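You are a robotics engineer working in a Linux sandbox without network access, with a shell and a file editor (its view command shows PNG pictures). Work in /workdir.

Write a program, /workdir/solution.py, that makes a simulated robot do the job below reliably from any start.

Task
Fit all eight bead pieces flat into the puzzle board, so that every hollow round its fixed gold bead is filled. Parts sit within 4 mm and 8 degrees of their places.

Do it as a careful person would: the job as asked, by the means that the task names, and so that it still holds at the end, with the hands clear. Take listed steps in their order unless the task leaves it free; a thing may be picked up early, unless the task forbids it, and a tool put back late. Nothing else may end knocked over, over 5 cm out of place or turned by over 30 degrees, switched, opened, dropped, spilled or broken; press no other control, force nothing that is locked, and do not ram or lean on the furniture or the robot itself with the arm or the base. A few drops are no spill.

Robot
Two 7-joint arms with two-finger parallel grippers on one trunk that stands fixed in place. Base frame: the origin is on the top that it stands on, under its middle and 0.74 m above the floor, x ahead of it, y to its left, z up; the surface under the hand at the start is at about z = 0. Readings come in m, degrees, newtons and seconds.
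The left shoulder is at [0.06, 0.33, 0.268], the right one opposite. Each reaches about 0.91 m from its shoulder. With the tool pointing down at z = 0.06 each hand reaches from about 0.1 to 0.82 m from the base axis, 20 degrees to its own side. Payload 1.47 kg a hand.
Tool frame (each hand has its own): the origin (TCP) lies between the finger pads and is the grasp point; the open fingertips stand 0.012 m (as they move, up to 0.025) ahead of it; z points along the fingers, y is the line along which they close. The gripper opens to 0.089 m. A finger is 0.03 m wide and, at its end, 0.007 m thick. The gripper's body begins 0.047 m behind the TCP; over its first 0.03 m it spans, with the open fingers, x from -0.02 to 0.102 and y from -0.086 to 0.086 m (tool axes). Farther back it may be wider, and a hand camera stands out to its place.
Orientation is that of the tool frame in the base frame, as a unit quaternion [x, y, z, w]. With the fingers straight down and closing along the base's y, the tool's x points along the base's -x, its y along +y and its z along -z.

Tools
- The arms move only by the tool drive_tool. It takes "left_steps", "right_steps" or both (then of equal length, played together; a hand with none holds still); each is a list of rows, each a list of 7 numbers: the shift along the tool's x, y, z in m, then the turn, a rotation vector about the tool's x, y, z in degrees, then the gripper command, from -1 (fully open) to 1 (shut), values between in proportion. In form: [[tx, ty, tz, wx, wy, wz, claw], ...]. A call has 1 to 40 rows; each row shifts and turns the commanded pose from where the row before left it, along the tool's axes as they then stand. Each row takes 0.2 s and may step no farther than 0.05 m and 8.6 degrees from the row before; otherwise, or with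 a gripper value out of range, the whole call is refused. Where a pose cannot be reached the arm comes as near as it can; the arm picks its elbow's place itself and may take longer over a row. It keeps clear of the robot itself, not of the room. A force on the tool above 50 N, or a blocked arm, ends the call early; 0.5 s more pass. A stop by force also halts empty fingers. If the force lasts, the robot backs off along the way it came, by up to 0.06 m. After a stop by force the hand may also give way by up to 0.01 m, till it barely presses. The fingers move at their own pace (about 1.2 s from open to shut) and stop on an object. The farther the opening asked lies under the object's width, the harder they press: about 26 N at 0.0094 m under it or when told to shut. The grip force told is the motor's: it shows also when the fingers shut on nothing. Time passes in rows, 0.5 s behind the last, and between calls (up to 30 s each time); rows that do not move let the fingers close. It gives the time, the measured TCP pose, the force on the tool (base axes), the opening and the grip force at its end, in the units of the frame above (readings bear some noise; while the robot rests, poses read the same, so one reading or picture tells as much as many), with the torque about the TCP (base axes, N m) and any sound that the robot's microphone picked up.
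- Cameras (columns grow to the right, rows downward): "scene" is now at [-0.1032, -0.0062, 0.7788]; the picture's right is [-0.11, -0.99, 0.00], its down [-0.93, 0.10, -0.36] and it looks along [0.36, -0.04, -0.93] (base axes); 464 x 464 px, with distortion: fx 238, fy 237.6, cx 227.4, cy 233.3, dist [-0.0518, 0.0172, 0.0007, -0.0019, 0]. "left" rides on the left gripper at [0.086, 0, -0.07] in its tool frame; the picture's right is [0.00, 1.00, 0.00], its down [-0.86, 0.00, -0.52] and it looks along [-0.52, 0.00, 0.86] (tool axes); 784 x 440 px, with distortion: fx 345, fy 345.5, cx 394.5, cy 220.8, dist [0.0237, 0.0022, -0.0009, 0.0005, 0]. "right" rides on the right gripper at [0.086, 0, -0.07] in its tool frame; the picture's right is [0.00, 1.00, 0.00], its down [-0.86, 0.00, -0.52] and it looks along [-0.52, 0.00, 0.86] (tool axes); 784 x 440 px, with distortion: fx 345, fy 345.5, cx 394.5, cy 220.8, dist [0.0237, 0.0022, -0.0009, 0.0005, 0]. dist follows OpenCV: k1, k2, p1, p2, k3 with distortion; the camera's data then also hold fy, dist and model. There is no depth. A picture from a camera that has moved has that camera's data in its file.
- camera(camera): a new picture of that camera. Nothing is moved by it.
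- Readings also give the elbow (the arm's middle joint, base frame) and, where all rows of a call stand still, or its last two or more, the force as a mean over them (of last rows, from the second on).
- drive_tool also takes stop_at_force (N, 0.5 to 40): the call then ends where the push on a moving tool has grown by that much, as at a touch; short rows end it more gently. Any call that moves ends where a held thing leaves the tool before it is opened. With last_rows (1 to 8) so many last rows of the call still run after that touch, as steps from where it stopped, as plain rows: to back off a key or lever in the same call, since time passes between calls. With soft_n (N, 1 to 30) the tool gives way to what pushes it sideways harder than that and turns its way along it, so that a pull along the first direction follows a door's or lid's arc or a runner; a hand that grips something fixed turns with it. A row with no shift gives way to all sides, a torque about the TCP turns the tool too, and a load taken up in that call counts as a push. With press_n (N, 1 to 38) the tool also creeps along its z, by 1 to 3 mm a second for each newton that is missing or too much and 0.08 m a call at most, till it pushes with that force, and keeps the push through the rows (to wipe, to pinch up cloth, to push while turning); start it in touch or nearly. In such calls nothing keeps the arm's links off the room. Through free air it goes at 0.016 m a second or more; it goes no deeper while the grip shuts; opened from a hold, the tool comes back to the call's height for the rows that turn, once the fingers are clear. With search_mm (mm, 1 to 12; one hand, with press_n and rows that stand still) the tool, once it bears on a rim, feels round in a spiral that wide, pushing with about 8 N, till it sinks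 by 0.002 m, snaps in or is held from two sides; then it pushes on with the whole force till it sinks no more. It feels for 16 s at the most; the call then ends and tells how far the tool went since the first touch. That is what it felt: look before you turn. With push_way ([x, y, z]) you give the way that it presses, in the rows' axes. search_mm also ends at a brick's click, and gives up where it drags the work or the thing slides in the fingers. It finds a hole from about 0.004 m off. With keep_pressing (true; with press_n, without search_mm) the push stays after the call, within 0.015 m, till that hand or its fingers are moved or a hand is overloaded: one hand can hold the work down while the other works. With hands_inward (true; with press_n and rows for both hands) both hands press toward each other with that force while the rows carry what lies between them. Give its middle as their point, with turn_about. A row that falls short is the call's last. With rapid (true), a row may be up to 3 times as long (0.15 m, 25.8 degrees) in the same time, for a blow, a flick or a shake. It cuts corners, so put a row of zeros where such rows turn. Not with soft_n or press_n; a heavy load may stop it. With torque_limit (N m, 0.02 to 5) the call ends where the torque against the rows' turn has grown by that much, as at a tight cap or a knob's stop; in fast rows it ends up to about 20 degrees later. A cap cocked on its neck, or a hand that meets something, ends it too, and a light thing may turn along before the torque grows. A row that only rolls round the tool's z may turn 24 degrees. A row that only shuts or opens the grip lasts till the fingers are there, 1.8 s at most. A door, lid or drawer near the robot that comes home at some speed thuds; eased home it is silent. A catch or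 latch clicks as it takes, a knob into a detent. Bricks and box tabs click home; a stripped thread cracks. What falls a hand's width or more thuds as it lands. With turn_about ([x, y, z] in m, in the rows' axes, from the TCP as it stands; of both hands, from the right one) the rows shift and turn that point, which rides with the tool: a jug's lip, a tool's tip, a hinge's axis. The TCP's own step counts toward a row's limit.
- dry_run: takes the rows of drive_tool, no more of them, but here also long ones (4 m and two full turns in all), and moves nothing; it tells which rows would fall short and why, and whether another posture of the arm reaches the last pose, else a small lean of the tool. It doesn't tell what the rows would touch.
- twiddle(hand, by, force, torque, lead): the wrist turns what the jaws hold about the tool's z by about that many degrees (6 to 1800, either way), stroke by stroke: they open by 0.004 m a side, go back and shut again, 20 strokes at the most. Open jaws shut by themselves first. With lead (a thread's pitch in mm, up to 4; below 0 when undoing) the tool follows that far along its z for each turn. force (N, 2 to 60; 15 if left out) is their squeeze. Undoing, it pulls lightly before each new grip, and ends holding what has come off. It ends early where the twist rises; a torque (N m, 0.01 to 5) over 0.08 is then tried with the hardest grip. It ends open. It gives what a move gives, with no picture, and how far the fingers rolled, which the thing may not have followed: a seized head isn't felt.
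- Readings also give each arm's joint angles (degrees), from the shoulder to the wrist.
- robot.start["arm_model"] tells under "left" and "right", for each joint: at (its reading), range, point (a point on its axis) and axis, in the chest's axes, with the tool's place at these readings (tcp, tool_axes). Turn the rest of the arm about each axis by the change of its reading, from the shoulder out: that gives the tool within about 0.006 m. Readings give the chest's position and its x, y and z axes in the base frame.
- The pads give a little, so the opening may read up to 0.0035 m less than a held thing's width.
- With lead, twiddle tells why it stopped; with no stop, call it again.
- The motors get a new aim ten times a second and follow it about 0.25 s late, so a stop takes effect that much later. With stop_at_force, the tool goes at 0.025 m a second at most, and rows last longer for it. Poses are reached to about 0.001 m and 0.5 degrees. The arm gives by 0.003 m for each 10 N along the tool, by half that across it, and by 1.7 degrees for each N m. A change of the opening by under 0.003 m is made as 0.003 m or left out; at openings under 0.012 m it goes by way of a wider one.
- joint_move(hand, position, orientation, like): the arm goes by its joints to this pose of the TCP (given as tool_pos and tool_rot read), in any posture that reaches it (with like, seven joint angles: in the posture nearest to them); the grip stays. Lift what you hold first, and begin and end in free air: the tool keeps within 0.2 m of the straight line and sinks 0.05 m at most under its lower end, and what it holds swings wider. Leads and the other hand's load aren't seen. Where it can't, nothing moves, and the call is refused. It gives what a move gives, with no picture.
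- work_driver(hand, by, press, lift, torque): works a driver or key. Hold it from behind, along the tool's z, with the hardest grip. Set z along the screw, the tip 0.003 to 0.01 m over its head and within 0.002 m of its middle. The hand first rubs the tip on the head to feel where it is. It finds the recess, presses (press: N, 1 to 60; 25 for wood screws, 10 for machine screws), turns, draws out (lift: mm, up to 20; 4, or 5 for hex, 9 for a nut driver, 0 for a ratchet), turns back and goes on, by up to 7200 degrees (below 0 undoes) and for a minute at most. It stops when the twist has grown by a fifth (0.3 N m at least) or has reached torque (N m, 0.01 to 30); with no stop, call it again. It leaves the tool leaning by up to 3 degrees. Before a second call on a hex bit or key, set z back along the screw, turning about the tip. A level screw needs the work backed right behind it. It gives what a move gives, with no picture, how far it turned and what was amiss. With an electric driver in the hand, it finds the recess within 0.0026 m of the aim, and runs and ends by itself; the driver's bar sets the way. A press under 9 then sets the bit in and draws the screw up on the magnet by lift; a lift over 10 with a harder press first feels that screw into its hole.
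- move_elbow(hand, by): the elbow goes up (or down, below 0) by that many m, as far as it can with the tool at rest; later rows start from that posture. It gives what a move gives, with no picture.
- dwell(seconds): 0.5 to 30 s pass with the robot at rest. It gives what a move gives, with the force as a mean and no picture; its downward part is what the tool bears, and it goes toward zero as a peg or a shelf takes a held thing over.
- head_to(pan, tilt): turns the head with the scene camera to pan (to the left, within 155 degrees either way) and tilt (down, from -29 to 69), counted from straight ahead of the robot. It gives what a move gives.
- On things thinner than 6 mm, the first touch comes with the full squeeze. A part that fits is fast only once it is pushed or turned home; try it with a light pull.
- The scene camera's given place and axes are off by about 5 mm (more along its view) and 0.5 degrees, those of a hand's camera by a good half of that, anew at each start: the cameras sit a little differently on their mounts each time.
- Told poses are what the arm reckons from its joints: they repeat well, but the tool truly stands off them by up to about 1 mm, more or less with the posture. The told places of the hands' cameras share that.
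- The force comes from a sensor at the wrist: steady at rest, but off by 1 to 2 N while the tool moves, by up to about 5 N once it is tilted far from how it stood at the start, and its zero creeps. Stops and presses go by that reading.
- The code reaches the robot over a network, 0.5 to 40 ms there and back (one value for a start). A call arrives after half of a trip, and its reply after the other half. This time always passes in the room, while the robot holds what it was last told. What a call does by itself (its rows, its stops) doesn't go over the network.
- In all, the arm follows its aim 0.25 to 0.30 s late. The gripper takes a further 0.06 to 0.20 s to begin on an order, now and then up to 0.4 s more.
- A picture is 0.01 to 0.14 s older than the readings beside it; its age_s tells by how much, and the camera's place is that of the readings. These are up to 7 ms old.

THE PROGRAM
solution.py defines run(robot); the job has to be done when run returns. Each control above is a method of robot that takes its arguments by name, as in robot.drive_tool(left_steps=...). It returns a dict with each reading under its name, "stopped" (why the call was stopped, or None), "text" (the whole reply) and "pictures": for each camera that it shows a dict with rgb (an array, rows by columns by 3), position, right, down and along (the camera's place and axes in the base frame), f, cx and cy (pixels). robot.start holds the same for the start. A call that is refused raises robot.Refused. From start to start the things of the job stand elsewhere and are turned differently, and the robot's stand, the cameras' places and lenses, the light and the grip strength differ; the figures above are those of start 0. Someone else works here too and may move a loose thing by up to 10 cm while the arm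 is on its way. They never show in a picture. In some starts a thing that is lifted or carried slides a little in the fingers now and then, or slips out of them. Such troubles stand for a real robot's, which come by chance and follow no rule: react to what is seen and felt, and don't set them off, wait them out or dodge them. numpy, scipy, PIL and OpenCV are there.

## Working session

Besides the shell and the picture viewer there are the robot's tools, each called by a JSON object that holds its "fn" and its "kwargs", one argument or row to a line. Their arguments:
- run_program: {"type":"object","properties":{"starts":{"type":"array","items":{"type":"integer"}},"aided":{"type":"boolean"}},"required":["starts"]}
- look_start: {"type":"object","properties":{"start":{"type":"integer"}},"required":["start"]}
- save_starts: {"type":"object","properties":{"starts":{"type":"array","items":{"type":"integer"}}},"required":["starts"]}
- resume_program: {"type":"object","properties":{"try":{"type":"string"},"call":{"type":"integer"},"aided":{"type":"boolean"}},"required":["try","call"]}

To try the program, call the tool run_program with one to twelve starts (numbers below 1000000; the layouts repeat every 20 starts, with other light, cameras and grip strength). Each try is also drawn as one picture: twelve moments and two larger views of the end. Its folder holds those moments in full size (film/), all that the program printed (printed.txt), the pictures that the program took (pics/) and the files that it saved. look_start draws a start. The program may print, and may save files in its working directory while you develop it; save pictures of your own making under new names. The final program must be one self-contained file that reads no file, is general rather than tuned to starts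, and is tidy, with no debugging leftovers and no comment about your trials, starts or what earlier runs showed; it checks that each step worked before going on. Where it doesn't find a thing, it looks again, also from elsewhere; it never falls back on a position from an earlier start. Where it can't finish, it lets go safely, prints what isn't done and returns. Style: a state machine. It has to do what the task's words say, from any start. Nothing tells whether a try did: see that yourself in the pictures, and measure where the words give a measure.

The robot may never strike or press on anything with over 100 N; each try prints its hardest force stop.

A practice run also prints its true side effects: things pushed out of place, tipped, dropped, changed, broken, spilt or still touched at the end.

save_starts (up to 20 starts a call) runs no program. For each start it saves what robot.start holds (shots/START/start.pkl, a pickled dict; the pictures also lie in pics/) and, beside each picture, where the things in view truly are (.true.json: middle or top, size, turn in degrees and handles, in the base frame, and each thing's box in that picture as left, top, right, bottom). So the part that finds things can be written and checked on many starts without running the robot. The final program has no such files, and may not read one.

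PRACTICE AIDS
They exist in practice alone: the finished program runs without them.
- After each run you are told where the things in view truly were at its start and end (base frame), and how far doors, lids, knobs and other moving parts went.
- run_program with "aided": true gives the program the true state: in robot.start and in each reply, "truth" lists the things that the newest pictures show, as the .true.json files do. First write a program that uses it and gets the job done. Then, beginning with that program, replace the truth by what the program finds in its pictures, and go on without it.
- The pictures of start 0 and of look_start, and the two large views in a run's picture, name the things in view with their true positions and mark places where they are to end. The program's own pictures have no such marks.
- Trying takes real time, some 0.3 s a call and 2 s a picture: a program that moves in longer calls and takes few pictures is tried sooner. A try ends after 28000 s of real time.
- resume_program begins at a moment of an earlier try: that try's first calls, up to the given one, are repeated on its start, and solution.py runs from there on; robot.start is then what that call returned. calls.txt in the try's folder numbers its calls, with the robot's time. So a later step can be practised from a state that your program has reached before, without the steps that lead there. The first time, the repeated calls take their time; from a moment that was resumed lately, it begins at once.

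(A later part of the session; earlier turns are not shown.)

```bash
cd /workdir; cat dev/p4_plan.py
```

```text
# ---------------------------------------------------------------- planning

CARRY_HEIGHT = 0.060        # of a carried piece's middle
CLEAR_HEIGHT = 0.07         # of the TCP, with the fingers clear of the board and the pieces
APPROACH_HEIGHT = 0.13      # of the TCP between two moves
GRIP_PLAYS = (0.018, 0.008)     # how much wider than the piece the fingers come down: with room, and without
RELEASE_PLAY = 0.006        # and how much wider they let it go
HIGHEST_DROP = 0.017        # above its seat, from which a piece is let go
MOST_SHORT = 0.0065         # by which the fingers may stop above their full depth and still pinch
FLIP_LEANS = (-60, 48)      # with which a piece that lies upside down is taken, and stood on end to fall over
PARKINGS = (-90, -60, -30, 0, 30, -120)     # azimuths of an idle arm, outward; the first frees the head's view
GOOD_GRASP = 1.1            # its greatest flaw
DETOUR = 2.5                # the cost of putting a piece down on the way
TIGHT, ROOMY = 0.004, 0.04  # the least clearance of the arm, and one that is ample


def other(hand):
    return HANDS[1 - HANDS.index(hand)]


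def release_drop(grasp, seat, beads, board):
    """How far above its seat a piece is when the fingers come to rest on the board or on these beads."""
    return held_off(seat @ grasp.tool, grasp.width, grasp.width + RELEASE_PLAY, beads, board)


def best_order(seats, gold):
    """The order of the pieces that lets the fingers take each of them deepest into the board."""
    beads = {name: np.vstack([gold, seat @ beads_of(name)]) for name, seat in seats.items()}
    options = {name: [(grasp.flaw, release_drop(grasp, seat, gold[None], Pose()),
                       {n: release_drop(grasp, seat, beads[n], Pose()) for n in seats})
                      for grasp in grasps_of(name) if grasp.flaw < GOOD_GRASP] for name, seat in seats.items()}

    @lru_cache(maxsize=None)
    def finish(placed):
        ways = []
        for name in sorted(seats.keys() - placed):
            cost = min(flaw + 250 * max([drop] + [drops[n] for n in placed]) for flaw, drop, drops in options[name])
            later, order = finish(placed | {name})
            ways.append((round(cost + later, 6), (name,) + order))
        return min(ways, default=(0.0, ()))

    return list(finish(frozenset())[1])


def free_spots(beads, board, near):
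    """Places on the table with room for a piece and the fingers, those that suit both hands first."""
    spots = [flat(x, y, RADIUS, 0) for x in np.arange(0.2, 0.58, 0.02) for y in np.arange(-0.3, 0.31, 0.02)]
    spots = [spot for spot in spots if np.linalg.norm((beads - spot.origin)[:, :2], axis=1).min() > 0.065
             and np.abs(board.inverse() @ spot.origin)[:2].max() > BOARD_HALF + 0.06]
    chosen = []
    for spot in sorted(spots, key=lambda spot: spot.apart(flat(0.38, 0, 0, 0)) + 0.5 * spot.apart(near)):
        if all(spot.apart(former) > 0.09 for former in chosen):
            chosen.append(spot)
    return chosen[:5]


def on_table(name, piece):
    """This pose of a piece, raised or lowered till its lowest bead is on the table."""
    return piece.moved((RADIUS - (piece @ beads_of(name))[:, 2].min()) * UP)


def from_above(tool):
    """Whether the fingers point down steeply enough, and close along a line that is level enough."""
    return tool.axes[2, 2] < -0.45 and abs(tool.axes[2, 1]) < 0.45


def backed_off(tool):
    """A tool pose drawn back along its fingers to the height at which the hands travel."""
    return tool @ Pose(origin=(0, 0, min(0.0, (APPROACH_HEIGHT - tool.origin[2]) / tool.axes[2, 2])))


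@dataclass
class Look:
    """One hand looking down at a spot, with the wrist rolled in one way or in several."""
    hand: str
    name: str
    spot: Pose
    rolls: tuple
    cost: float = 0.0
    aside: float = 0.02
    height: float = APPROACH_HEIGHT
    parking: float = None
    opening = FULL_GAP

    @property
    def key(self):
        return self.name, self.hand, self.rolls

    def route(self):
        dx, dy, _ = self.spot.origin - shoulder(self.hand)
        yaw = np.degrees(np.arctan2(dy, dx)) + 180
        for roll in self.rolls:
            yield pointing_down(*self.spot.origin[:2], self.height, yaw + roll) @ Pose(origin=(self.aside, 0, 0))


@dataclass
class Move:
    """One hand taking one piece from `source` to `goal`."""
    hand: str
    name: str
    grasp: Grasp
    source: Pose
    goal: Pose = None
    spin: float = None      # which of the piece's symmetric turns goes into the board; None for a move on the table
    opening: float = None   # with which the fingers come down
    short: float = np.inf   # and how far above their full depth they have to stop
    cost: float = 0.0
    parking: float = None

    @property
    def key(self):
        return self.name, self.hand, id(self.grasp), self.spin

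    def lifted(self, piece):
        return (on_table(self.name, piece) @ self.grasp.tool).moved((CARRY_HEIGHT - RADIUS) * UP)

    def route(self):
        up, over = self.lifted(self.source), self.lifted(self.goal)
        yield from (backed_off(up), up, self.source @ self.grasp.tool, up)
        yield from sweep(self.hand, up, over)
        yield from (self.goal @ self.grasp.tool, over, backed_off(over))


@lru_cache(maxsize=None)
def parked_outlines(hand):
    return [np.vstack(outline(hand, parked(azimuth), FULL_GAP)) for azimuth in PARKINGS]


@lru_cache(maxsize=20000)
def strains(hand, tool, opening):
    """What it costs an arm to have its tool at a pose, for each parking of the other arm; infinite where it can't."""
    joints = posture(hand, tool)
    if joints is None:
        return np.full(len(PARKINGS), np.inf)
    rooms = clearances(outline(hand, joints, opening), parked_outlines(other(hand)))
    twist, stretch = max(0.0, abs(joints[6]) - 135) / 50, max(0.0, 60 - joints[3]) / 30
    return np.where(rooms > TIGHT, 70 * np.maximum(ROOMY - rooms, 0) + twist + stretch, np.inf)


def rate(errand, parking, reparking=0.3):
    """The whole cost of a look or a move, whose `parking` is set to suit it, given where the arms are parked now."""
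    surcharge = np.array([0.0 if azimuth == parking[other(errand.hand)] else reparking for azimuth in PARKINGS])
    costs = surcharge
    for tool in errand.route():
        costs = np.maximum(costs, surcharge + strains(errand.hand, tool, errand.opening))
        if costs.min() == np.inf:
            break
    errand.parking = PARKINGS[costs.argmin()]
    return errand.cost + costs.min()


def cheapest(errands, parking, reparking=0.3):
    """The cheapest feasible one of these looks or moves, or None."""
    best, least = None, np.inf
    for errand in sorted(errands, key=lambda errand: errand.cost):
        cost = rate(errand, parking, reparking) if errand.cost < least else np.inf
        if cost < least:
            best, least = errand, cost
    return best
```

```bash
cd /workdir; cat dev/p5_vision.py
```

```text
# ---------------------------------------------------------------- seeing

BOARD = "board"
# Hue, its spread, and the saturations between which a colour begins to count, once the table is made grey.
COLOURS = {"red": (-2, 9, 0.3, 0.6), "orange": (20, 8, 0.4, 0.65), "green": (103, 25, 0.3, 0.55),
           "blue": (222, 18, 0.3, 0.55), "purple": (268, 20, 0.25, 0.5), "pink": (336, 12, 0.25, 0.5),
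           "gold": (42, 14, 0.65, 0.85), BOARD: (33, 12, 0.12, 0.27)}
TABLE = (np.array([-0.06, -0.58]), np.array([0.74, 0.58]))      # the corners of the ground that is searched
GRID = 0.002
NO_BEADS = np.zeros((0, 3))
SURE, LIKELY, FAINT = 0.75, 0.6, 0.35       # shares of an outline that lie on edges

# How far a fit may stray from its first guess: in x, y, z and in turns about them.
LYING = (0.02, 0.02, 0.0007, 0.3, 0.3, 20)
LEVEL = (0.02, 0.02, 0.02, 0.3, 0.3, 20)
FREE = (0.02, 0.02, 0.02, 30, 30, 30)
HELD = (0.003, 0.003, 0.001, 3, 3, 3)
SEATED = (0.001, 0.001, 0.0004, 0.7, 0.7, 2)


def ramp(value, low, high):
    return np.clip((value - low) / (high - low), 0, 1)


def hsv(rgb):
    return cv2.cvtColor(np.float32(rgb).reshape(1, -1, 3), cv2.COLOR_RGB2HSV)[0].T.reshape(3, *rgb.shape[:-1])


def likeness(name, rgb):
    """How much these colours, in units of the table's grey, look like the thing: from 0 to 1."""
    hue, saturation, value = hsv(rgb)
    if name == "black":
        return ramp(value, 0.65, 0.4) * ramp(saturation * value, 0.2, 0.1)
    if name == "white":
        return ramp(value, 0.15, 0.3) * ramp(saturation, 0.3, 0.15)
    middle, spread, low, high = COLOURS[name]
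    return ramp(np.abs(wrap(hue - middle)), 1.4 * spread, 0.7 * spread) * ramp(saturation, low, high)


def ground(low, high, z, step):
    x, y = (np.arange(a, b, step) for a, b in zip(low, high))
    return np.stack(np.meshgrid(x, y, [z], indexing="ij"), axis=-1)[:, :, 0]


def around(pose, reach):
    return pose.origin[:2] - reach, pose.origin[:2] + reach


class View:
    """A picture in units of the table's grey, with the camera that took it."""

    def __init__(self, picture, offset=(0.0, 0.0, 0.0), tool=None, gap=None, shaded=False):
        self.camera = Pose(np.transpose([picture[axis] for axis in ("right", "down", "along")]),
                           np.add(picture["position"], offset))
        self.focus, self.middle = np.array([picture["f"], picture["fy"]]), np.array([picture["cx"], picture["cy"]])
        self.distortion = picture["dist"]
        self.rgb = np.float32(picture["rgb"]) + 1
        self.clear = np.pad(np.ones(np.subtract(self.rgb.shape[:2], 6), np.float32), 3)
        self.shaded = shaded        # fingers that hold a piece darken its beads
        if tool is not None:
            self.rgb = cv2.GaussianBlur(self.rgb, (0, 0), 0.9)
            self.mask_fingers(tool, gap)
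        points = ground((0.02, -0.5), (0.66, 0.5), 0.0, 0.008)
        colours = self.sample(self.rgb, points)[self.sees(points)]
        colours = colours[np.ptp(colours, axis=1) < 0.25 * colours.max(axis=1)]
        self.rgb /= np.median(colours if len(colours) > 20 else self.rgb.reshape(-1, 3), axis=0)

    def mask_fingers(self, tool, gap):
        sections = ((0.0, 0.0155, 0.0075), (0.018, 0.0155, 0.010), (0.018, 0.0155, 0.016), (0.036, 0.0155, 0.017),
                    (0.036, 0.012, 0.019), (0.05, 0.012, 0.031), (0.09, 0.012, 0.055))
        for side, pair in itertools.product((-1, 1), zip(sections, sections[1:])):
            corners = [(x, side * (gap / 2 + y), tip_lead(gap) - back)
                       for back, half_width, thickness in pair for x in (-half_width, half_width) for y in (0, thickness)]
            cv2.fillConvexPoly(self.clear, cv2.convexHull(np.int32(self.project(tool @ corners))), 0.0)

    def project(self, points):
        local = self.camera.inverse() @ points
        x, y = np.moveaxis(np.clip(local[..., :2] / np.maximum(local[..., 2:], 1e-3), -2, 2), -1, 0)
        k1, k2, p1, p2, k3 = self.distortion
        r2 = np.minimum(x * x + y * y, 3.0)
        radial = 1 + r2 * (k1 + r2 * (k2 + r2 * k3))
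        bent = np.stack([x * radial + 2 * p1 * x * y + p2 * (r2 + 2 * x * x),
                         y * radial + 2 * p2 * x * y + p1 * (r2 + 2 * y * y)], axis=-1)
        return bent * self.focus + self.middle

    def sample(self, image, points):
        """The image's values where these points, an array of rows by columns by 3, appear."""
        return cv2.remap(image, np.float32(self.project(points)), None, cv2.INTER_LINEAR,
                         borderMode=cv2.BORDER_REPLICATE)

    def sees(self, points):
        return self.sample(self.clear, points) > 0.99

    def rays(self, points):
        """The unit directions from the camera to these points, and how far they are."""
        reach = np.linalg.norm(points - self.camera.origin, axis=-1, keepdims=True)
        return (points - self.camera.origin) / reach, reach


def stencil(name):
    """Points of a thing's own frame that show its colour, and points round it that do not."""
    if name == BOARD:
        return [np.array([turn("z", 90 * k) @ (along, out, 0) for k in range(4) for along in (-0.06, -0.02, 0.02, 0.06)])
                for out in (BOARD_HALF - WALL / 2, BOARD_HALF + 0.016)]
    cells = set(SHAPES[name])
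    beside = {(x + dx, y + dy) for x, y in cells for dx, dy in ((1, 0), (0, 1), (-1, 0), (0, -1))} - cells
    return beads_of(name), np.c_[(sorted(beside) - np.mean(SHAPES[name], axis=0)) * PITCH, np.zeros(len(beside))]


def colour_map(view, name, points):
    """How much the ground at these points looks like the thing, whether in light or in shade."""
    rgb, seen = view.sample(view.rgb, points), view.sees(points)
    rgb = rgb * 100 / cv2.medianBlur(np.uint8(np.clip(100 * np.where(seen, rgb.mean(axis=2), 1), 1, 255)), 45)[..., None]
    like = likeness(name, rgb) * (ramp(rgb.mean(axis=2), 1.05, 1.3) if name == "white" else 1)
    return cv2.GaussianBlur(np.float32(np.where(seen, like, 0.2)), (0, 0), 0.003 / GRID)


def search(view, name, corners, z, count=1):
    """The likeliest level poses of a thing at height z between two corners, each with a score of up to 1."""
    inside, outside = stencil(name)
    margin = int(np.linalg.norm(outside, axis=1).max() / GRID) + 2
    points = ground(corners[0] - margin * GRID, corners[1] + margin * GRID, z, GRID)
    like = colour_map(view, name, points)
    rows, columns = np.subtract(like.shape, 2 * margin)

    def at(offsets):
        return np.array([like[i:i + rows, j:j + columns] for i, j in margin + np.int32(np.round(offsets[:, :2] / GRID))])

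    yaws = range(0, 90, 3) if name == BOARD else range(0, 360 // len(symmetries(name)), 6)
    turns = [turn("z", yaw) @ turn("x", side) for side in ((0, 180) if name in HANDED else (0,)) for yaw in yaws]
    best, which = np.full((rows, columns), -1.0), np.zeros((rows, columns), int)
    for k, axes in enumerate(turns):
        within, without = at(inside @ axes.T), at(outside @ axes.T)
        score = (3 * (within.mean(axis=0) - without.mean(axis=0)) + within.min(axis=0) - without.max(axis=0)) / 4
        which[score > best] = k
        best = np.maximum(best, score)
    found = []
    for _ in range(count):
        i, j = np.unravel_index(best.argmax(), best.shape)
        found.append((best[i, j], Pose(turns[which[i, j]], points[i + margin, j + margin])))
        best[max(i - 20, 0):i + 21, max(j - 20, 0):j + 21] = -1
    return found


def covered(view, points, beads, margin, behind=False):
    """For each point and bead, whether the bead hides the point or, if asked, stands behind it."""
    rays, reach = view.rays(points)
    along = rays @ (beads - view.camera.origin).T
    across = np.sum((beads - view.camera.origin) ** 2, axis=1) - along ** 2
    return (across < (RADIUS + margin) ** 2) & (behind | (along < reach))


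def board_outline(view, pose):
    points, normals = [], []
    for quarter in range(4):
        side = pose @ flat(0, 0, 0, 90 * quarter)
        shows_face = (side.inverse() @ view.camera.origin)[1] > BOARD_HALF
        line = side @ [(along, BOARD_HALF, 0.0 if shows_face else WALL_TOP) for along in np.linspace(-0.068, 0.068, 35)]
        across = np.cross(side.axes[:, 0], view.rays(line)[0])
        points.append(line)
        normals.append(across / np.linalg.norm(across, axis=1, keepdims=True))
    return np.vstack(points), np.vstack(normals)


def beads_outline(view, beads):
    rays, reach = view.rays(beads)
    first = np.cross(rays, view.camera.axes[:, 1])
    first /= np.linalg.norm(first, axis=1, keepdims=True)
    angles, slant = np.radians(np.arange(0, 360, 9))[:, None, None], RADIUS / reach
    normals = (np.cos(angles) * first + np.sin(angles) * np.cross(rays, first)) * np.sqrt(1 - slant ** 2) - slant * rays
    points, normals = (beads + RADIUS * normals).reshape(-1, 3), normals.reshape(-1, 3)
    alone = covered(view, points, beads, 0.0012, behind=True).sum(axis=1) == 1
    return points[alone], normals[alone]


def silhouette(view, name, pose, others):
    """Points of a thing's outline that neither the fingers nor other beads hide, with their outward normals."""
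    points, normals = board_outline(view, pose) if name == BOARD else beads_outline(view, pose @ beads_of(name))
    keep = view.sees(points[:, None] + normals[:, None] * np.array([[-0.001], [0.001]])).all(axis=1)
    keep &= ~covered(view, points, others, 0.001).any(axis=1)
    return points[keep], normals[keep]


def edges(view, name, points, normals, window):
    """Places along each normal at which the thing's edge may show, and the contrast there; 0 where there is none."""
    rays, reach = view.rays(points)
    pixel = reach.mean() / view.focus[0]
    steps = np.arange(-int(2 * window / pixel) - 8, int(2 * window / pixel) + 9) * pixel / 2
    lines = points[:, None] + normals[:, None] * steps[:, None]
    rgb = sum(view.sample(view.rgb, lines + aside * np.cross(normals, rays)[:, None]) for aside in (-7e-4, 0, 7e-4)) / 3
    inner, outer = rgb[:, 4:-8], rgb[:, 8:-4]
    if name == BOARD:
        change = 3 * np.maximum((inner - outer) @ (1, 0, -1), 0)
        like, saturation = likeness(name, rgb), hsv(rgb)[1]
        paler = ramp(saturation[:, :-12] - saturation[:, 12:], 0.12, 0.22)      # the wood tints its own shadow
        fitting = like[:, :-12] * np.maximum(1 - like[:, 12:], paler)
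    else:
        change = np.linalg.norm(inner - outer, axis=2)
        fitting = 0.15 + 0.85 * likeness(name, rgb[:, :-12])
    contrast = (fitting * change / (0.15 + (inner + outer).mean(axis=2) / 2))[:, 1:-1]
    before, middle, after = change[:, :-2], change[:, 1:-1], change[:, 2:]
    peaks = (after - before) / np.maximum(4 * middle - 2 * before - 2 * after, 1e-6)
    return steps[7:-7] + np.clip(peaks, -0.5, 0.5) * pixel / 2, contrast * ((middle >= before) & (middle > after))


def colour_shares(view, name, middles, others):
    """For each bead, the share of its visible face that has the named colour; NaN where little of it is visible."""
    face = ground((-0.006, -0.006), (0.0061, 0.0061), 0.0, 0.002).reshape(-1, 3) @ view.camera.axes.T
    points = middles[:, None] + face
    visible = view.sees(points) & ~covered(view, points, others, 0.001).any(axis=2)
    shares = (likeness(name, view.sample(view.rgb, points)) * visible).sum(axis=1) / np.maximum(visible.sum(axis=1), 1)
    return np.where(visible.mean(axis=1) > 0.3, shares, np.nan)


def support(view, name, pose, others):
    """The share of a thing's visible outline that lies on plain edges.

    The board counts by its worse axis, a hidden one as a half, and a piece only as far as its beads have its colour.
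    """
    points, normals = silhouette(view, name, pose, others)
    if len(points) < 12:
        return 0.0
    places, contrast = edges(view, name, points, normals, 0.003)
    near = 0.002 if name == BOARD else 0.0005       # the board's shaded face shows as a second edge
    on_outline = (contrast * ramp(np.abs(places), 1.8 * near, near)).max(axis=1)
    shown = ramp(on_outline / (contrast.max(axis=1) + 0.03), 0.4, 0.7)
    if name == BOARD:
        along_x = np.abs(normals @ pose.axes[:, 0]) < 0.01
        return min((shown[part].sum() + 4) / (part.sum() + 8) for part in (along_x, ~along_x))
    worst = np.nanmin([1.0, *colour_shares(view, name, pose @ beads_of(name), others)])
    return shown.mean() * (1.0 if view.shaded else ramp(worst, 0.1, 0.35))


@dataclass
class Fit:
    pose: Pose
    support: float


def fit(view, name, guess, slack, others=NO_BEADS):
    """Move a thing's outline onto the edges in the picture."""
    pose, stiffness = guess, (0.001 / np.r_[slack, 0.0003]) ** 2
    for window in (0.005, 0.004, 0.003, 0.002, 0.001, 0.001):
        points, normals = silhouette(view, name, pose, others)
        if len(points) < 12:
            return Fit(guess, 0.0)
        places, contrast = edges(view, name, points, normals, window)
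        plain = contrast / (contrast + 0.15)
        chosen = np.arange(len(points)), np.argmax(plain * np.exp(-(places / (1.3 * window)) ** 2), axis=1)
        # The seventh unknown is how far the blur makes the whole outline seem to swell.
        slopes = np.c_[normals, np.radians(np.cross(points - pose.origin, normals)), np.ones(len(points))]
        strayed = np.r_[pose.origin - guess.origin,
                        Rotation.from_matrix(pose.axes @ guess.axes.T).as_rotvec(degrees=True), 0]
        step = np.zeros(7)
        for scale in window * np.array([2, 1, 0.5, 0.3, 0.3]):
            weighted = slopes.T * plain[chosen] / (1 + ((places[chosen] - slopes @ step) / scale) ** 2) ** 2
            step = np.linalg.solve(weighted @ slopes + np.diag(stiffness), weighted @ places[chosen] - stiffness * strayed)
        pose = pose.moved(step[:3], step[3:6])
    return Fit(pose, support(view, name, pose, others))


def best_fit(view, name, guesses, slack, others=NO_BEADS):
    """The best of the fits that begin at these guesses; the first that is sure ends the trial."""
    best = None
    for guess in guesses:
        found = fit(view, name, guess, slack, others)
        best = found if best is None or found.support > best.support else best
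        if best.support > SURE:
            break
    return best


def scattered(guess, shift, tilt, yaw, count=100):
    changes = np.random.default_rng(0).uniform(-1, 1, (count, 6)) * (shift, shift, shift / 2, tilt, tilt, yaw)
    return [guess] + [guess.moved(change[:3], change[3:]) for change in changes]


def find_board(view, corners, slack, others=NO_BEADS):
    """The best fit of the board between two corners, but for quarter turns."""
    score, guess = search(view, BOARD, corners, WALL_TOP)[0]
    if score < 0.1:
        return Fit(guess, 0.0)
    return best_fit(view, BOARD, scattered(guess.at_height(0), 0.015, 0, 6, 40), slack, others)


def find_gold(view, board):
    """The hollow in which the gold bead plainly shows, or None."""
    cells = list(itertools.product(range(CELLS), repeat=2))
    middles = board @ np.c_[cell_xy(cells), np.full(len(cells), SEAT)]
    shares = np.nan_to_num(colour_shares(view, "gold", middles, NO_BEADS))
    second, first = np.sort(shares)[-2:]
    return cells[shares.argmax()] if first > 0.25 and first > 2 * second else None


def find_lying(view, name, corners):
    """The best fit of a piece that lies level at about the table's height."""
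    found = Fit(None, 0.0)
    for score, guess in search(view, name, corners, RADIUS, 2):
        if score > 0.35 and found.support < SURE:
            found = best_fit(view, name, scattered(guess, 0.007, 0, 45 if name == "black" else 15), LEVEL)
    return found


def find_on_table(view, name, corners):
    """The pose of a piece that lies flat on the table, or None."""
    found = find_lying(view, name, corners)
    if found.support < SURE or abs(found.pose.origin[2] - RADIUS) > 0.004:
        return None
    return fit(view, name, found.pose.at_height(RADIUS), LYING).pose.levelled()


def tumbled(view, name, near, count=25):
    """The poses of a piece, turned any way, that best cover the patch of its colour near a spot."""
    points = ground(*around(near, 0.05), near.origin[2], GRID)
    shaded_wood = (name == "orange") & (hsv(view.sample(view.rgb, points))[1] < 0.7)
    patch = points[::2, ::2][((colour_map(view, name, points) > 0.45) & ~shaded_wood)[::2, ::2]]
    if not 10 < len(patch) < 250:
        return []
    patch, camera = view.rays(patch)[0], view.camera.origin
    turns = Rotation.from_quat(np.random.default_rng(0).normal(size=(4000, 4))).as_matrix()
    turns = turns if name in HANDED else turns[turns[:, 2, 2] > 0]
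    beads = beads_of(name) @ turns.transpose(0, 2, 1)
    middle = patch.mean(axis=0)
    origins = camera + np.outer(SEAT - beads[..., 2].min(axis=1) - camera[2], middle / middle[2])
    rays, reach = view.rays(beads + origins[:, None])
    off = reach * np.sqrt(np.maximum(1 - (rays @ patch.T) ** 2, 0))
    misfit = np.clip(off.min(axis=1) - 0.7 * RADIUS, 0, RADIUS).mean(axis=1) + off.min(axis=2).mean(axis=1) / 2
    return [Pose(turns[k], origins[k]) for k in misfit.argsort()[:count]]


def unsunk(view, name, pose, board):
    """A fitted pose, drawn toward the camera by as much as its beads seem sunk into the board or the table."""
    beads, ray = pose @ beads_of(name), view.rays(pose.origin)[0]
    floor = np.where(np.abs(board.inverse() @ beads)[:, :2].max(axis=1) < BOARD_HALF, SEAT, RADIUS)
    return pose.moved(ray / ray[2] * max(0.0, (floor - beads[:, 2]).max()))


def find_piece(view, name, corners, others, board, former=()):
    """The pose of a piece on the table or, it may be aslant, on the board or on other pieces; or None."""
    pose = find_on_table(view, name, corners)
    if pose is not None:
        return pose
    hints = [hint for z in (0.015, 0.025, 0.035) for hint in search(view, name, corners, z, 2) if hint[0] > 0.05]
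    if not hints:
        return None
    guesses = [guess for _, guess in sorted(hints, key=lambda hint: -hint[0])]
    fits = [fit(view, name, guess, FREE, others) for guess in (*former, *guesses, *tumbled(view, name, guesses[0]))]
    found = max(fits, key=lambda found: found.support)
    if found.support < SURE:
        trials = zip(*(scattered(guess, 0.008, 25, 25, 40) for guess in [found.pose] + guesses))
        found = best_fit(view, name, itertools.chain(*trials), FREE, others)
    return unsunk(view, name, found.pose, board) if found.support > LIKELY else None


def shows_seated(view, name, seat, others):
    """Whether a piece shows in its seat, and not plainly better when raised, tilted or shifted."""
    there = fit(view, name, seat, SEATED, others).support
    if there < FAINT:
        return False
    for guess in scattered(seat, 0.004, 15, 3, 8):
        rival = fit(view, name, guess, FREE, others)
        off = rival.pose @ beads_of(name) - seat @ beads_of(name)
        astray = np.linalg.norm(off, axis=1).max() > 0.003 and off[:, 2].mean() > -0.001
        if astray and rival.support > max(there + 0.17, 0.7):
            return False
    return True
```

```bash
cd /workdir; cat dev/p6_rig.py; cat dev/dbg.py; cat dev/chaos.py
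```

```text
# ---------------------------------------------------------------- driving the robot

class Rig:
    """The robot's controls in terms of poses, with its latest readings."""

    def __init__(self, robot):
        self.robot = robot
        self.reading = robot.start
        self.opening = {hand: FULL_GAP for hand in HANDS}
        self.parking = {hand: None for hand in HANDS}
        self.bumps = 0

    def tool(self, hand):
        return Pose(Rotation.from_quat(self.reading[hand + "_tool_rot"]).as_matrix(), self.reading[hand + "_tool_pos"])

    def joints(self, hand):
        return np.array(self.reading[hand + "_joint angles"])

    def gap(self, hand):
        return self.reading[hand + "_finger_gap"]

    def holds(self, hand):
        return self.opening[hand] == 0 and self.gap(hand) > RADIUS

    def picture(self, camera):
        return self.robot.camera(camera=camera)["pictures"][camera]

    def rows(self, hand, poses, opening):
        claw = float(np.clip(1 - 2 * opening / FULL_GAP, -1, 1))
        steps = [a.inverse() @ b for a, b in zip([self.tool(hand)] + poses, poses)]
        return [[*step.origin.tolist(), *Rotation.from_matrix(step.axes).as_rotvec(degrees=True).tolist(), claw]
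                for step in steps]

    def reaches(self, hand, poses, opening):
        """Whether the robot itself holds that it can follow these poses."""
        poses = poses if len(poses) <= 40 else poses[:3] + poses[3:-3:2] + poses[-3:]
        try:
            return "fall short" not in self.robot.dry_run(**{hand + "_steps": self.rows(hand, poses, opening)})["text"]
        except self.robot.Refused:
            return False

    def play(self, hand, rows, **options):
        try:
            self.reading = self.robot.drive_tool(**{hand + "_steps": rows}, **options)
        except self.robot.Refused:
            return False
        return not self.reading["stopped"]

    def drive(self, hand, goal, step=0.035, **options):
        """Move the tool to a pose; False if it was stopped on the way or fell short."""
        self.parking[hand] = None
        rows = self.rows(hand, sweep(hand, self.tool(hand), goal, step), self.opening[hand])
        for first in range(0, len(rows), 40):
            if not self.play(hand, rows[first:first + 40], **options):
                return False
        return np.linalg.norm(self.tool(hand).origin - goal.origin) < 0.004 and self.tool(hand).angle_to(goal) < 2

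    def lower(self, hand, goal, step, force):
        """Move the tool gently down to a pose, or till it touches; how far above that pose it ends."""
        self.drive(hand, goal, step=step, stop_at_force=force)
        return self.tool(hand).origin[2] - goal.origin[2]

    def grip(self, hand, opening):
        self.opening[hand] = min(opening, FULL_GAP)
        row = self.rows(hand, [self.tool(hand)], self.opening[hand])[0]
        self.play(hand, [[0.0] * 6 + row[6:]])

    def rise(self, hand, height):
        tool = self.tool(hand)
        return tool.origin[2] > height - 0.003 or self.drive(hand, tool.at_height(height))

    def withdraw(self, hand, opening, height=CLEAR_HEIGHT):
        """Let go and come straight up."""
        self.grip(hand, opening)
        self.rise(hand, height)

    def crowding(self, hand, postures):
        """How tight it gets for an arm that goes by its joints through these postures: 0 with ample room."""
        other_arm = np.vstack(outline(other(hand), self.joints(other(hand)), FULL_GAP))
        rooms = []
        for start, end in zip([self.joints(hand)] + postures, postures):
            for joints in np.linspace(start, end, 2 + int(np.abs(end - start)[:6].max() / 6) + 4)[1:]:
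                parts = outline(hand, joints, self.opening[hand])
                rooms.append(min(*clearances(parts, [other_arm]), (parts[7][:, 2] - parts[7][:, 3]).min() - 0.04))
        return np.sum(np.maximum(1 - np.array(rooms) / ROOMY, 0) ** 3)

    def travel(self, hand, joints):
        """Take an empty hand to a posture, by way of a roomy one where the straight way is tight."""
        self.rise(hand, CLEAR_HEIGHT)
        if self.tool(hand).origin[2] < APPROACH_HEIGHT - 0.01:
            self.drive(hand, backed_off(self.tool(hand)))
        self.parking[hand] = None
        leave, arrive = (np.array([np.clip(q[0], 0, 45), -14, 0, 128, 0, 66, q[6]]) for q in (self.joints(hand), joints))
        ways = [[joints], [arrive, joints], [leave, joints], [leave, arrive, joints]]
        for way in sorted(ways, key=lambda way: 0.1 * len(way) + self.crowding(hand, way)):
            with suppress(self.robot.Refused):
                return all(self.joint_move(hand, stop) for stop in way)
        return False

    def joint_move(self, hand, joints):
        goal = link_frames(hand, joints)[7]
        self.reading = self.robot.joint_move(hand=hand, position=goal.origin.tolist(), like=joints.tolist(),
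                                             orientation=Rotation.from_matrix(goal.axes).as_quat().tolist())
        self.bumps += bool(self.reading["stopped"])
        return np.linalg.norm(self.tool(hand).origin - goal.origin) < 0.01

    def park(self, hand, azimuth=PARKINGS[0]):
        if self.parking[hand] != azimuth:
            roll = float(np.clip(self.joints(hand)[6], -120, 120))
            if self.travel(hand, parked(azimuth, roll)):
                self.parking[hand] = azimuth
        return self.parking[hand] == azimuth

    def park_both(self):
        for hand in sorted(HANDS, key=lambda hand: self.parking[hand] is not None):
            self.park(hand)

    def start(self, errand):
        """Take a hand to where a look or a move begins, with the other arm out of its way."""
        hand, idle = errand.hand, other(errand.hand)
        if errand.opening < self.opening[hand]:
            self.grip(hand, errand.opening)
        if self.parking[idle] != errand.parking and self.tool(hand).apart(Pose(origin=shoulder(idle))) < 0.33:
            self.park(hand)
        if not (self.park(idle, errand.parking) and self.travel(hand, posture(hand, next(errand.route())))):
            return False
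        if errand.opening > self.opening[hand]:
            self.grip(hand, errand.opening)
        return True


# ================================================================ DEV ONLY
import pickle as _pk, time as _time, traceback as _tb
LOG=[]
def _p(p): return None if p is None else '(%.4f %.4f %.4f y%.1f t%.1f%s)'%(*p.origin,p.yaw,p.tilt,' FLIP' if p.axes[2,2]<0 else '')
def _pose_of(n,t):
    c=np.array(SHAPES[n],float); off=np.r_[(c.mean(0)-(c.max(0)+c.min(0))/2)*PITCH,0]
    return flat(*t['centre'],t['yaw'])@Pose(origin=off)
class DevJob(Job):
    hook=None
    def run(self):
        rig=self.rig; job=self; self.state=None
        def picture(cam):
            r=rig.robot.camera(camera=cam); p=r['pictures'][cam]; e=job.errand
            q=dict(p); q['rgb']=cv2.imencode('.png',np.ascontiguousarray(p['rgb']))[1]
            LOG.append(dict(cam=cam,tag=job.state.name,pic=q,reading={k:v for k,v in rig.reading.items() if k not in('pictures','text','truth')},truth=r.get('truth'),
                name=e and e.name,offsets=dict(job.offsets),where={k:(v.axes,v.origin) for k,v in job.where.items()},seated=set(job.seated),gold=job.gold,
                move=(e.grasp.tool.axes,e.grasp.tool.origin,e.goal.axes,e.goal.origin) if isinstance(e,Move) else None))
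            return p
        rig.picture=picture
        class Spy:
            def __init__(s,r): s.r=r
            def __getattr__(s,n):
                f=getattr(s.r,n)
                if n not in('drive_tool','joint_move','dry_run'): return f
                def g(**a):
                    try: x=f(**a)
                    except s.r.Refused as e: print('    REFUSED',n,str(e)[:100]); raise
                    if n=='dry_run':
                        if 'fall short' in x['text']: print('    DRY',x['text'][:130])
                    elif x['stopped'] and 'stop_at_force' not in a: print('    STOPPED',n,x['stopped'][:110],x['left_finger_gap'],x['right_finger_gap'])
                    if n!='dry_run':
                        for h in HANDS:
                            P=np.vstack(outline(h,np.array(x[h+'_joint angles']),x[h+'_finger_gap'])); job.ext=max(job.ext,(np.abs(P[:,1])+P[:,3]).max() if job.state!=State.SURVEY else 0)
                    return x
                return g
        rig.robot=Spy(rig.robot); self.ext=0
        state=State.CHOOSE; line=''
        while state is not None:
            self.state=state; t=_time.process_time(); before=self.errand
            if self.hook: self.hook(state)
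            nxt=getattr(self,state.name.lower())(); t=_time.process_time()-t; e=self.errand
            if state==State.CHOOSE:
                if line: print(line)
                line='%5.0fs #%d %s'%(rig.reading['time_s'],len(LOG),nxt.name)
                if t>8: line+='[cpu %.0f]'%t
                if nxt not in(State.SURVEY,State.FINISH):
                    line+=' %s %s p%s'%(e.hand[0],e.name,e.parking)
                    if isinstance(e,Move): line+=' w%.0f f%.1f %s'%(e.grasp.width*1e3,e.grasp.flaw,'' if e.spin is not None else 'RELOC'+_p(e.goal))
                    else: line+=' %s'%(e.rolls,)
            else:
                if t>8: line+='[cpu %.0f]'%t
                if state==State.CALIBRATE: line+=' '+str(np.round(self.offsets.get(e.hand,np.zeros(0))*1e3,1))
                if state==State.SURVEY: line+=' missing '+str(self.missing())
                if state==State.INSPECT: line+=' %s seated %d %s %s'%(_p(self.board),len(self.seated),self.board and [(n,_p(self.where[n])) for n in self.loose() if self.on_board(n)] or '',self.missing() or '')
                if state==State.APPROACH and nxt==State.CHOOSE or state in(State.RECOVER,State.LOCATE): line+=' '+str(_p(self.where.get(e.name)))
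                if state==State.CHECK: line+=' ok' if e.name in self.seated else ' NOT SEATED'
                if nxt not in(None,State.CHOOSE): line+=' '+(nxt.name if nxt in(State.RECOVER,State.SET_DOWN) else nxt.name[:2].lower())
            state=nxt
        print(line,'end %.0fs ext %.3f'%(rig.reading['time_s'],self.ext))
def run(robot):
    try: DevJob(robot).run()
    except Exception: print(_tb.format_exc())
    _pk.dump(LOG,open('log.pkl','wb'))


class Chaos(DevJob):
    KINDS=['drop','drop','dropboard','dropboard','dropboard','misplace','slide','board','moved','late']
    COUNT=5
    def setup(self):
        rig=self.rig; self.rng=rng=np.random.default_rng(int(abs(rig.tool('left').origin.sum()+rig.tool('right').origin[2])*1e5)+SEED)
        names=rng.permutation(list(SHAPES))[:self.COUNT]; self.faults={str(n):str(rng.choice(self.KINDS)) for n in names}; print('FAULTS',self.faults)
        drive=rig.drive
        def let_go(hand):
            rig.grip(hand,rig.gap(hand)+0.012); rig.grip(hand,0)
        def faulty(hand,goal,step=0.035,**o):
            e=self.errand; kind=self.faults.get(e and e.name)
            if self.state==State.CARRY and kind in('drop','dropboard') and e.spin is not None:
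                del self.faults[e.name]; path=sweep(hand,rig.tool(hand),goal,0.01)
                if kind=='drop': at=path[int(rng.uniform(0,0.9)*len(path))]
                else:
                    near=[p for p in path if p.apart(self.board)<0.085]; at=near[rng.integers(len(near))].moved(np.r_[rng.uniform(-.025,.025,2),0])
                drive(hand,at); let_go(hand); print('   FAULT',kind,e.name,_p(at),'#',len(LOG)); return False
            return drive(hand,goal,step,**o)
        rig.drive=faulty; lower=rig.lower
        def sliding(hand,goal,step,force):
            e=self.errand
            if self.state==State.PICK and self.faults.get(e.name)=='slide' and e.spin is not None and e.source.origin[2]<0.012:
                del self.faults[e.name]; tip=Pose(origin=(0,0,0.02)); dx,a=rng.uniform(-0.006,0.006),rng.uniform(-22,22)
                goal=goal@tip@Pose().moved((dx,0,0),(0,a,0))@tip.inverse(); drive(hand,goal.moved(0.03*UP)); print('   FAULT slide',e.name,round(dx*1e3),round(a),'#',len(LOG))
            return lower(hand,goal,step,force)
        rig.lower=sliding
    def insert(self):
        e=self.errand; rig=self.rig; rng=self.rng
        if self.faults.get(e.name)!='misplace': return super().insert()
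        del self.faults[e.name]; d=turn('z',rng.uniform(0,360))@(rng.uniform(0.004,0.013),0,0); a=rng.uniform(-15,15)
        home=e.goal.moved(d,(0,0,a))@e.grasp.tool; rig.drive(e.hand,home.at_height(rig.tool(e.hand).origin[2]))
        h=rig.lower(e.hand,home.moved(-0.003*UP),0.001,3)-0.003; rig.withdraw(e.hand,e.grasp.width+RELEASE_PLAY,0.085); self.where[e.name]=e.goal
        print('   FAULT misplace',e.name,np.round(d*1e3),round(a),'h %.1f'%(h*1e3),'#',len(LOG)); return State.CHECK
    def shifted(self,name):
        rng=self.rng
        for _ in range(200):
            p=self.where[name].moved(turn('z',rng.uniform(0,360))@(rng.uniform(0.02,0.1),0,0),(0,0,rng.uniform(-25,25)))
            if name==BOARD: return p
            if cdist(p@beads_of(name),self.beads(but=name)).min()>0.03 and p.apart(self.board)>0.14 and 0.2<p.origin[0]<0.6: return p
        return p
    def hook(self,state):
        e=self.errand
        if state==State.CHOOSE and self.seats and not self.board_in_doubt and self.loose():
            n=self.loose()[0]
            if self.faults.get(n)=='moved':
                del self.faults[n]; self.where[n]=self.shifted(n); print('   FAULT moved',n,_p(self.where[n]))
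        if state==State.PICK and self.faults.get(e.name)=='late':
            del self.faults[e.name]; e.source=self.where[e.name]=self.shifted(e.name); print('   FAULT late',e.name,_p(e.source))
        if state==State.CARRY and self.faults.get(e.name)=='board' and e.spin is not None:
            del self.faults[e.name]; self.where[BOARD]=self.shifted(BOARD); e.goal=self.seat(e.name,e.spin); print('   FAULT board',_p(self.board))
SEED=0
def run(robot):
    try: j=Chaos(robot); j.setup(); j.run()
    except Exception: print(_tb.format_exc())
    _pk.dump(LOG,open('log.pkl','wb'))
```

```bash
cd /workdir; sed -n 1,290p dev/p7_job.py
```

```text
# ---------------------------------------------------------------- the job

MOST_TRIES = 20             # spent on one piece, on the board or on one hand's camera
LOOKOUTS = (-55, -20, 12)   # where a hand stands to search the table: azimuths about its shoulder, outward
SWINGS = ((-75, 0, 75), (-50, 0, 50), (0, 50, 100), (0, -50, -100), (45, 90, 135), (-45, -90, -135))


class State(Enum):
    CHOOSE = auto()
    SURVEY = auto()
    CALIBRATE = auto()
    INSPECT = auto()
    LOCATE = auto()
    APPROACH = auto()
    PICK = auto()
    CARRY = auto()
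    INSERT = auto()
    CHECK = auto()
    PRESS = auto()
    SET_DOWN = auto()
    RECOVER = auto()
    FINISH = auto()


class Job:
    """The state machine. Each state is a method of the same name that returns the next state."""

    def __init__(self, robot):
        self.rig = Rig(robot)
        self.offsets = {}           # of each hand's camera from its told place, in the tool's axes
        self.where = {}             # the board and the loose pieces, as last seen
        self.vague = set()          # those of them that were only seen from afar
        self.misses = []            # things, and the spots at which a close look did not find them
        self.gold = None            # the gold bead's hollow
        self.oriented = False       # whether the board's frame is known to have the gold bead there
        self.seats = {}             # in the board's frame
        self.order = list(SHAPES)
        self.seated = set()
        self.board_in_doubt = True
        self.tries = Counter()      # by thing or hand
        self.presses = Counter()    # by piece
        self.worn = Counter()       # how often each look was used, and each move failed
        self.errand = None          # the look or move under way

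    def run(self):
        state = State.CHOOSE
        while state is not None:
            state = getattr(self, state.name.lower())()

    # ------------------------------------------------------------ what is known

    @property
    def board(self):
        return self.where.get(BOARD)

    def seat(self, name, spin=0):
        return self.board @ self.seats[name] @ flat(0, 0, 0, spin)

    def loose(self):
        return [name for name in self.order if name in self.where]

    def missing(self):
        return [name for name in (BOARD, *self.order)
                if name not in self.where and name not in self.seated and self.tries[name] < MOST_TRIES]

    def hands(self):
        return [hand for hand in HANDS if hand in self.offsets or self.tries[hand] < MOST_TRIES]

    def on_board(self, name):
        beads = self.board.inverse() @ self.where[name] @ beads_of(name)
        return np.abs(beads[:, :2]).max(axis=1).min() < BOARD_HALF

    def nearly_seated(self, name):
        seat = self.seat(name)
        pose = aligned(name, self.where[name], seat)
        return np.linalg.norm((pose @ beads_of(name) - seat @ beads_of(name))[:, :2], axis=1).max() < 0.008

    def beads(self, but=None):
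        """The middles of all the beads whose places are known, but for those of one piece."""
        poses = {**{name: self.where[name] for name in self.loose()}, **{name: self.seat(name) for name in self.seated}}
        gold = self.board @ np.r_[cell_xy(self.gold), SEAT] if self.gold else NO_BEADS
        return np.vstack([gold] + [pose @ beads_of(name) for name, pose in poses.items() if name != but])

    def lose(self, name):
        self.misses.append((name, self.where.pop(name)))

    # ------------------------------------------------------------ looking

    def look(self, hand):
        rig, tool = self.rig, self.rig.tool(hand)
        return View(rig.picture(hand), tool.axes @ self.offsets.get(hand, np.zeros(3)), tool, rig.gap(hand), rig.holds(hand))

    def wide_views(self):
        """The table as the head sees it with the arms parked, and then as the hands see it from high up."""
        self.rig.park_both()
        yield View(self.rig.picture("scene"))
        for hand, azimuth in itertools.product(HANDS, LOOKOUTS):
            spot = Pose(origin=shoulder(hand) + turn("z", SIDE[hand] * azimuth) @ (0.38, 0, 0))
            look = cheapest([Look(hand, None, spot, (0,), height=0.28)], self.rig.parking)
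            if look and self.rig.start(look):
                yield self.look(hand)

    def see_board(self, view, hiding):
        """Bring the board's pose up to date; False if it does not show, or has moved and hides its gold bead."""
        found = fit(view, BOARD, self.board, LYING, hiding)
        if found.support < LIKELY:
            elsewhere = find_board(view, around(self.board, 0.13), LYING, hiding)
            if elsewhere.support >= LIKELY:
                found = elsewhere
            elif found.support < FAINT or not self.oriented:
                return False
        pose = found.pose.levelled().at_height(0)
        if not self.oriented or pose.apart(self.board) > 0.01 or pose.angle_to(self.board) > 10:
            self.gold = self.gold or find_gold(view, pose)
            turns = [pose @ flat(0, 0, 0, 90 * quarters) for quarters in range(4)]
            pose = next((turned for turned in turns if self.gold and find_gold(view, turned) == self.gold), None)
        self.oriented = pose is not None
        if self.oriented:
            self.where[BOARD] = pose
        return self.oriented

    def see_piece(self, view, name):
        """Bring the poses of a loose piece and its neighbours up to date; False if it does not show."""
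        former = self.where[name]
        corners = around(former, 0.13)
        for neighbour in self.loose():
            if neighbour != name:
                self.where[neighbour] = find_on_table(view, neighbour, corners) or self.where[neighbour]
        pose = find_piece(view, name, corners, self.beads(but=name), self.board, [former])
        if pose is None:
            self.board_in_doubt = self.on_board(name)
            self.lose(name)
            return False
        self.where[name] = aligned(name, pose, former)
        self.vague.discard(name)
        return True

    def see_hold(self, view):
        """Measure how the piece sits in the fingers; False if it does not show there."""
        move = self.errand
        tool = self.rig.tool(move.hand)
        guess = tool @ move.grasp.tool.inverse()
        found = fit(view, move.name, guess, HELD)
        if found.support < LIKELY:
            found = best_fit(view, move.name, scattered(guess, 0.008, 30, 15), FREE)
        if found.support < LIKELY or not self.rig.holds(move.hand):
            return False
        piece = found.pose if found.pose.tilt > 4 else found.pose.levelled()
        move.grasp = Grasp(piece.inverse() @ tool, self.rig.gap(move.hand), move.grasp.flaw)
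        return True

    def see_goal(self, view):
        """Bring the held piece's goal in the board up to date; False if the board does not show."""
        move = self.errand
        held = self.rig.tool(move.hand) @ move.grasp.tool.inverse()
        if not self.see_board(view, np.vstack([self.beads(), held @ beads_of(move.name)])):
            self.board_in_doubt = True
            return False
        move.goal = self.seat(move.name, move.spin)
        return True

    def see_on_board(self, view, name):
        """Find out whether a piece is in its seat, elsewhere on or near the board, or not there."""
        self.seated.discard(name)
        self.vague.discard(name)
        self.where.pop(name, None)
        if shows_seated(view, name, self.seat(name), self.beads()):
            self.seated.add(name)
        else:
            pose = find_piece(view, name, around(self.board, 0.11), self.beads(), self.board)
            self.where.update({name: pose} if pose else {})

    # ------------------------------------------------------------ planning

    def effort(self, hand):
        return 0.0 if self.rig.parking[hand] is None else 0.3

    def unworn(self, errands, wear):
        """These errands with a surcharge for earlier uses, in a list."""
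        return [replace(errand, cost=errand.cost + wear * self.worn[errand.key]) for errand in errands]

    def plan_look(self, name, spot):
        looks = [Look(hand, name, spot, (roll,), self.effort(hand) + abs(roll) / 300 + 30 * aside, aside)
                 for hand in self.hands() for roll in range(-120, 121, 30) for aside in (0.02, 0.07)]
        return cheapest(self.unworn(looks, 0.7), self.rig.parking)

    def fit_fingers(self, move):
        """Give a move the widest opening that lets the fingers down; False if they go less deep than it needs or planned."""
        tool, width, beads = move.source @ move.grasp.tool, move.grasp.width, self.beads(but=move.name)
        limit = min(move.short + 0.002, MOST_SHORT)
        shorts = [held_off(tool, width, width + play + 0.002, beads, self.board) for play in GRIP_PLAYS]
        choice = int(shorts[1] < shorts[0] - 0.001)
        move.opening, move.short = width + GRIP_PLAYS[choice], shorts[choice]
        return from_above(tool) and move.short < limit

    def drop(self, move):
        """How far above its goal the piece will be when the fingers can go no deeper."""
        return release_drop(move.grasp, move.goal, self.beads(but=move.name), self.board)

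    def moves(self, pick, goals):
        """The moves that take this pick on to one of these goals, each a pose with its spin, and whose ends may work."""
        grasp, tool = pick.grasp, pick.source @ pick.grasp.tool
        hands = [hand for hand in self.hands() if strains(hand, tool, grasp.width).min() < np.inf]
        if not hands or not self.fit_fingers(pick):
            return
        cramped, askew = pick.opening < grasp.width + GRIP_PLAYS[0], abs(tool.axes[2, 1])
        cost = grasp.flaw + cramped + 4 * askew + (pick.short / 0.0015) ** 2
        for hand, (goal, spin) in itertools.product(hands, goals):
            if from_above(goal @ grasp.tool) and strains(hand, goal @ grasp.tool, grasp.width).min() < np.inf:
                move = replace(pick, hand=hand, goal=goal, spin=spin)
                drop, worn = self.drop(move), self.worn[move.key]
                if drop < (HIGHEST_DROP if goal.tilt < 1 else 0.002) and worn < 2:
                    yield replace(move, cost=cost + 250 * drop + 2 * worn + self.effort(hand))

    def best_move(self, name, source, options, least):
        """The cheapest move that costs less than `least`, or None. The options are grasps, each with its goals."""
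        best = None
        for grasp, goals in options:
            for move in self.moves(Move(None, name, grasp, source), goals) if grasp.flaw < least else ():
                cost = rate(move, self.rig.parking) if move.cost < least else np.inf
                if cost < least:
                    best, least = replace(move, cost=cost), cost
        return best

    def plan_aside(self, name, goals, least=np.inf):
        """The cheapest move of a loose piece to one of these poses on the table."""
        source, goals = self.where[name], [(goal, None) for goal in goals]
        return self.best_move(name, source, [(grasp, goals) for grasp in grasps_for(name, source)], least)

    def plan_onward(self, name, source, spots, least=np.inf):
        """The cheapest move of a piece into its seat or, if it lies upside down, onto its end at one of these spots."""
        if source.axes[2, 2] > 0:
            seats = [(self.seat(name, spin), spin) for spin in symmetries(name)]
            return self.best_move(name, source, [(grasp, seats) for grasp in grasps_for(name, source)], least)
        tools = [pointing_down(*spot.origin, spot.yaw, FLIP_LEANS[1]) for spot in spots]
        options = [(grasp, [(on_table(name, tool @ grasp.tool.inverse()), None) for tool in tools])
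                   for grasp in grasps_of(name, (0, 0, -1), FLIP_LEANS[:1]) if grasp.width < PITCH]
        return self.best_move(name, source, options if source.tilt < 10 else [], least)

    def plan_move(self, name):
        """A move that brings a piece onward or, where that is awkward, to a better place on the table; or None."""
        source, beads, best = self.where[name], self.beads(but=name), None
        spots = [spot @ flat(0, 0, 0, yaw) for spot in free_spots(beads, self.board, source) for yaw in (0, 90, 180, 270)]
        asides = [spot @ Pose(turn("x", 0 if source.axes[2, 2] > -0.2 else 180)) for spot in spots]
        if cdist((self.seat(name) @ beads_of(name))[:, :2], beads[:, :2]).min() > 0.016:
            best = self.plan_onward(name, source, spots)
            least = best.cost if best else np.inf
            for aside in asides:
                onward = self.plan_onward(name, aside, spots, least - DETOUR)
                move = onward and self.plan_aside(name, [aside], 2 * (least - DETOUR - onward.cost))
                if move:
                    best, least = move, DETOUR + onward.cost + move.cost / 2
        if best is None and (self.on_board(name) or source.tilt > 10):
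            unturned = [on_table(name, spot @ Pose(source.axes)) for spot in spots]
            best = self.plan_aside(name, asides) or self.plan_aside(name, unturned)
        return best

    def can_finish(self, move):
        """Whether a move can be made with the other arm left where it is."""
        return rate(move, self.rig.parking, np.inf) < np.inf and self.drop(move) < HIGHEST_DROP

    def begin(self, errand, state):
        self.errand = errand
        if errand.hand not in self.offsets:
            return State.CALIBRATE
        self.tries[errand.name] += 1
        return state

    def give_up_move(self, wear):
        self.worn[self.errand.key] += wear
        return State.CHOOSE

    # ------------------------------------------------------------ states

    def choose(self):
        """Decide what to do next. Both hands are empty here."""
        if self.rig.bumps > 2:
            return State.FINISH
        if self.board is None:
            return State.SURVEY if BOARD in self.missing() else State.FINISH
        if self.board_in_doubt:
            look = self.plan_look(BOARD, self.board) if self.tries[BOARD] < MOST_TRIES else None
            return self.begin(look, State.INSPECT) if look else State.FINISH
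        if self.missing():
            return State.SURVEY
        for name in sorted(self.loose(), key=lambda name: not self.on_board(name)):
            if self.tries[name] < MOST_TRIES:
                if self.nearly_seated(name) and self.presses[name] < 2:
                    highest = max(self.where[name] @ beads_of(name), key=lambda bead: bead[2])
                    look = self.plan_look(name, Pose(origin=highest))
```

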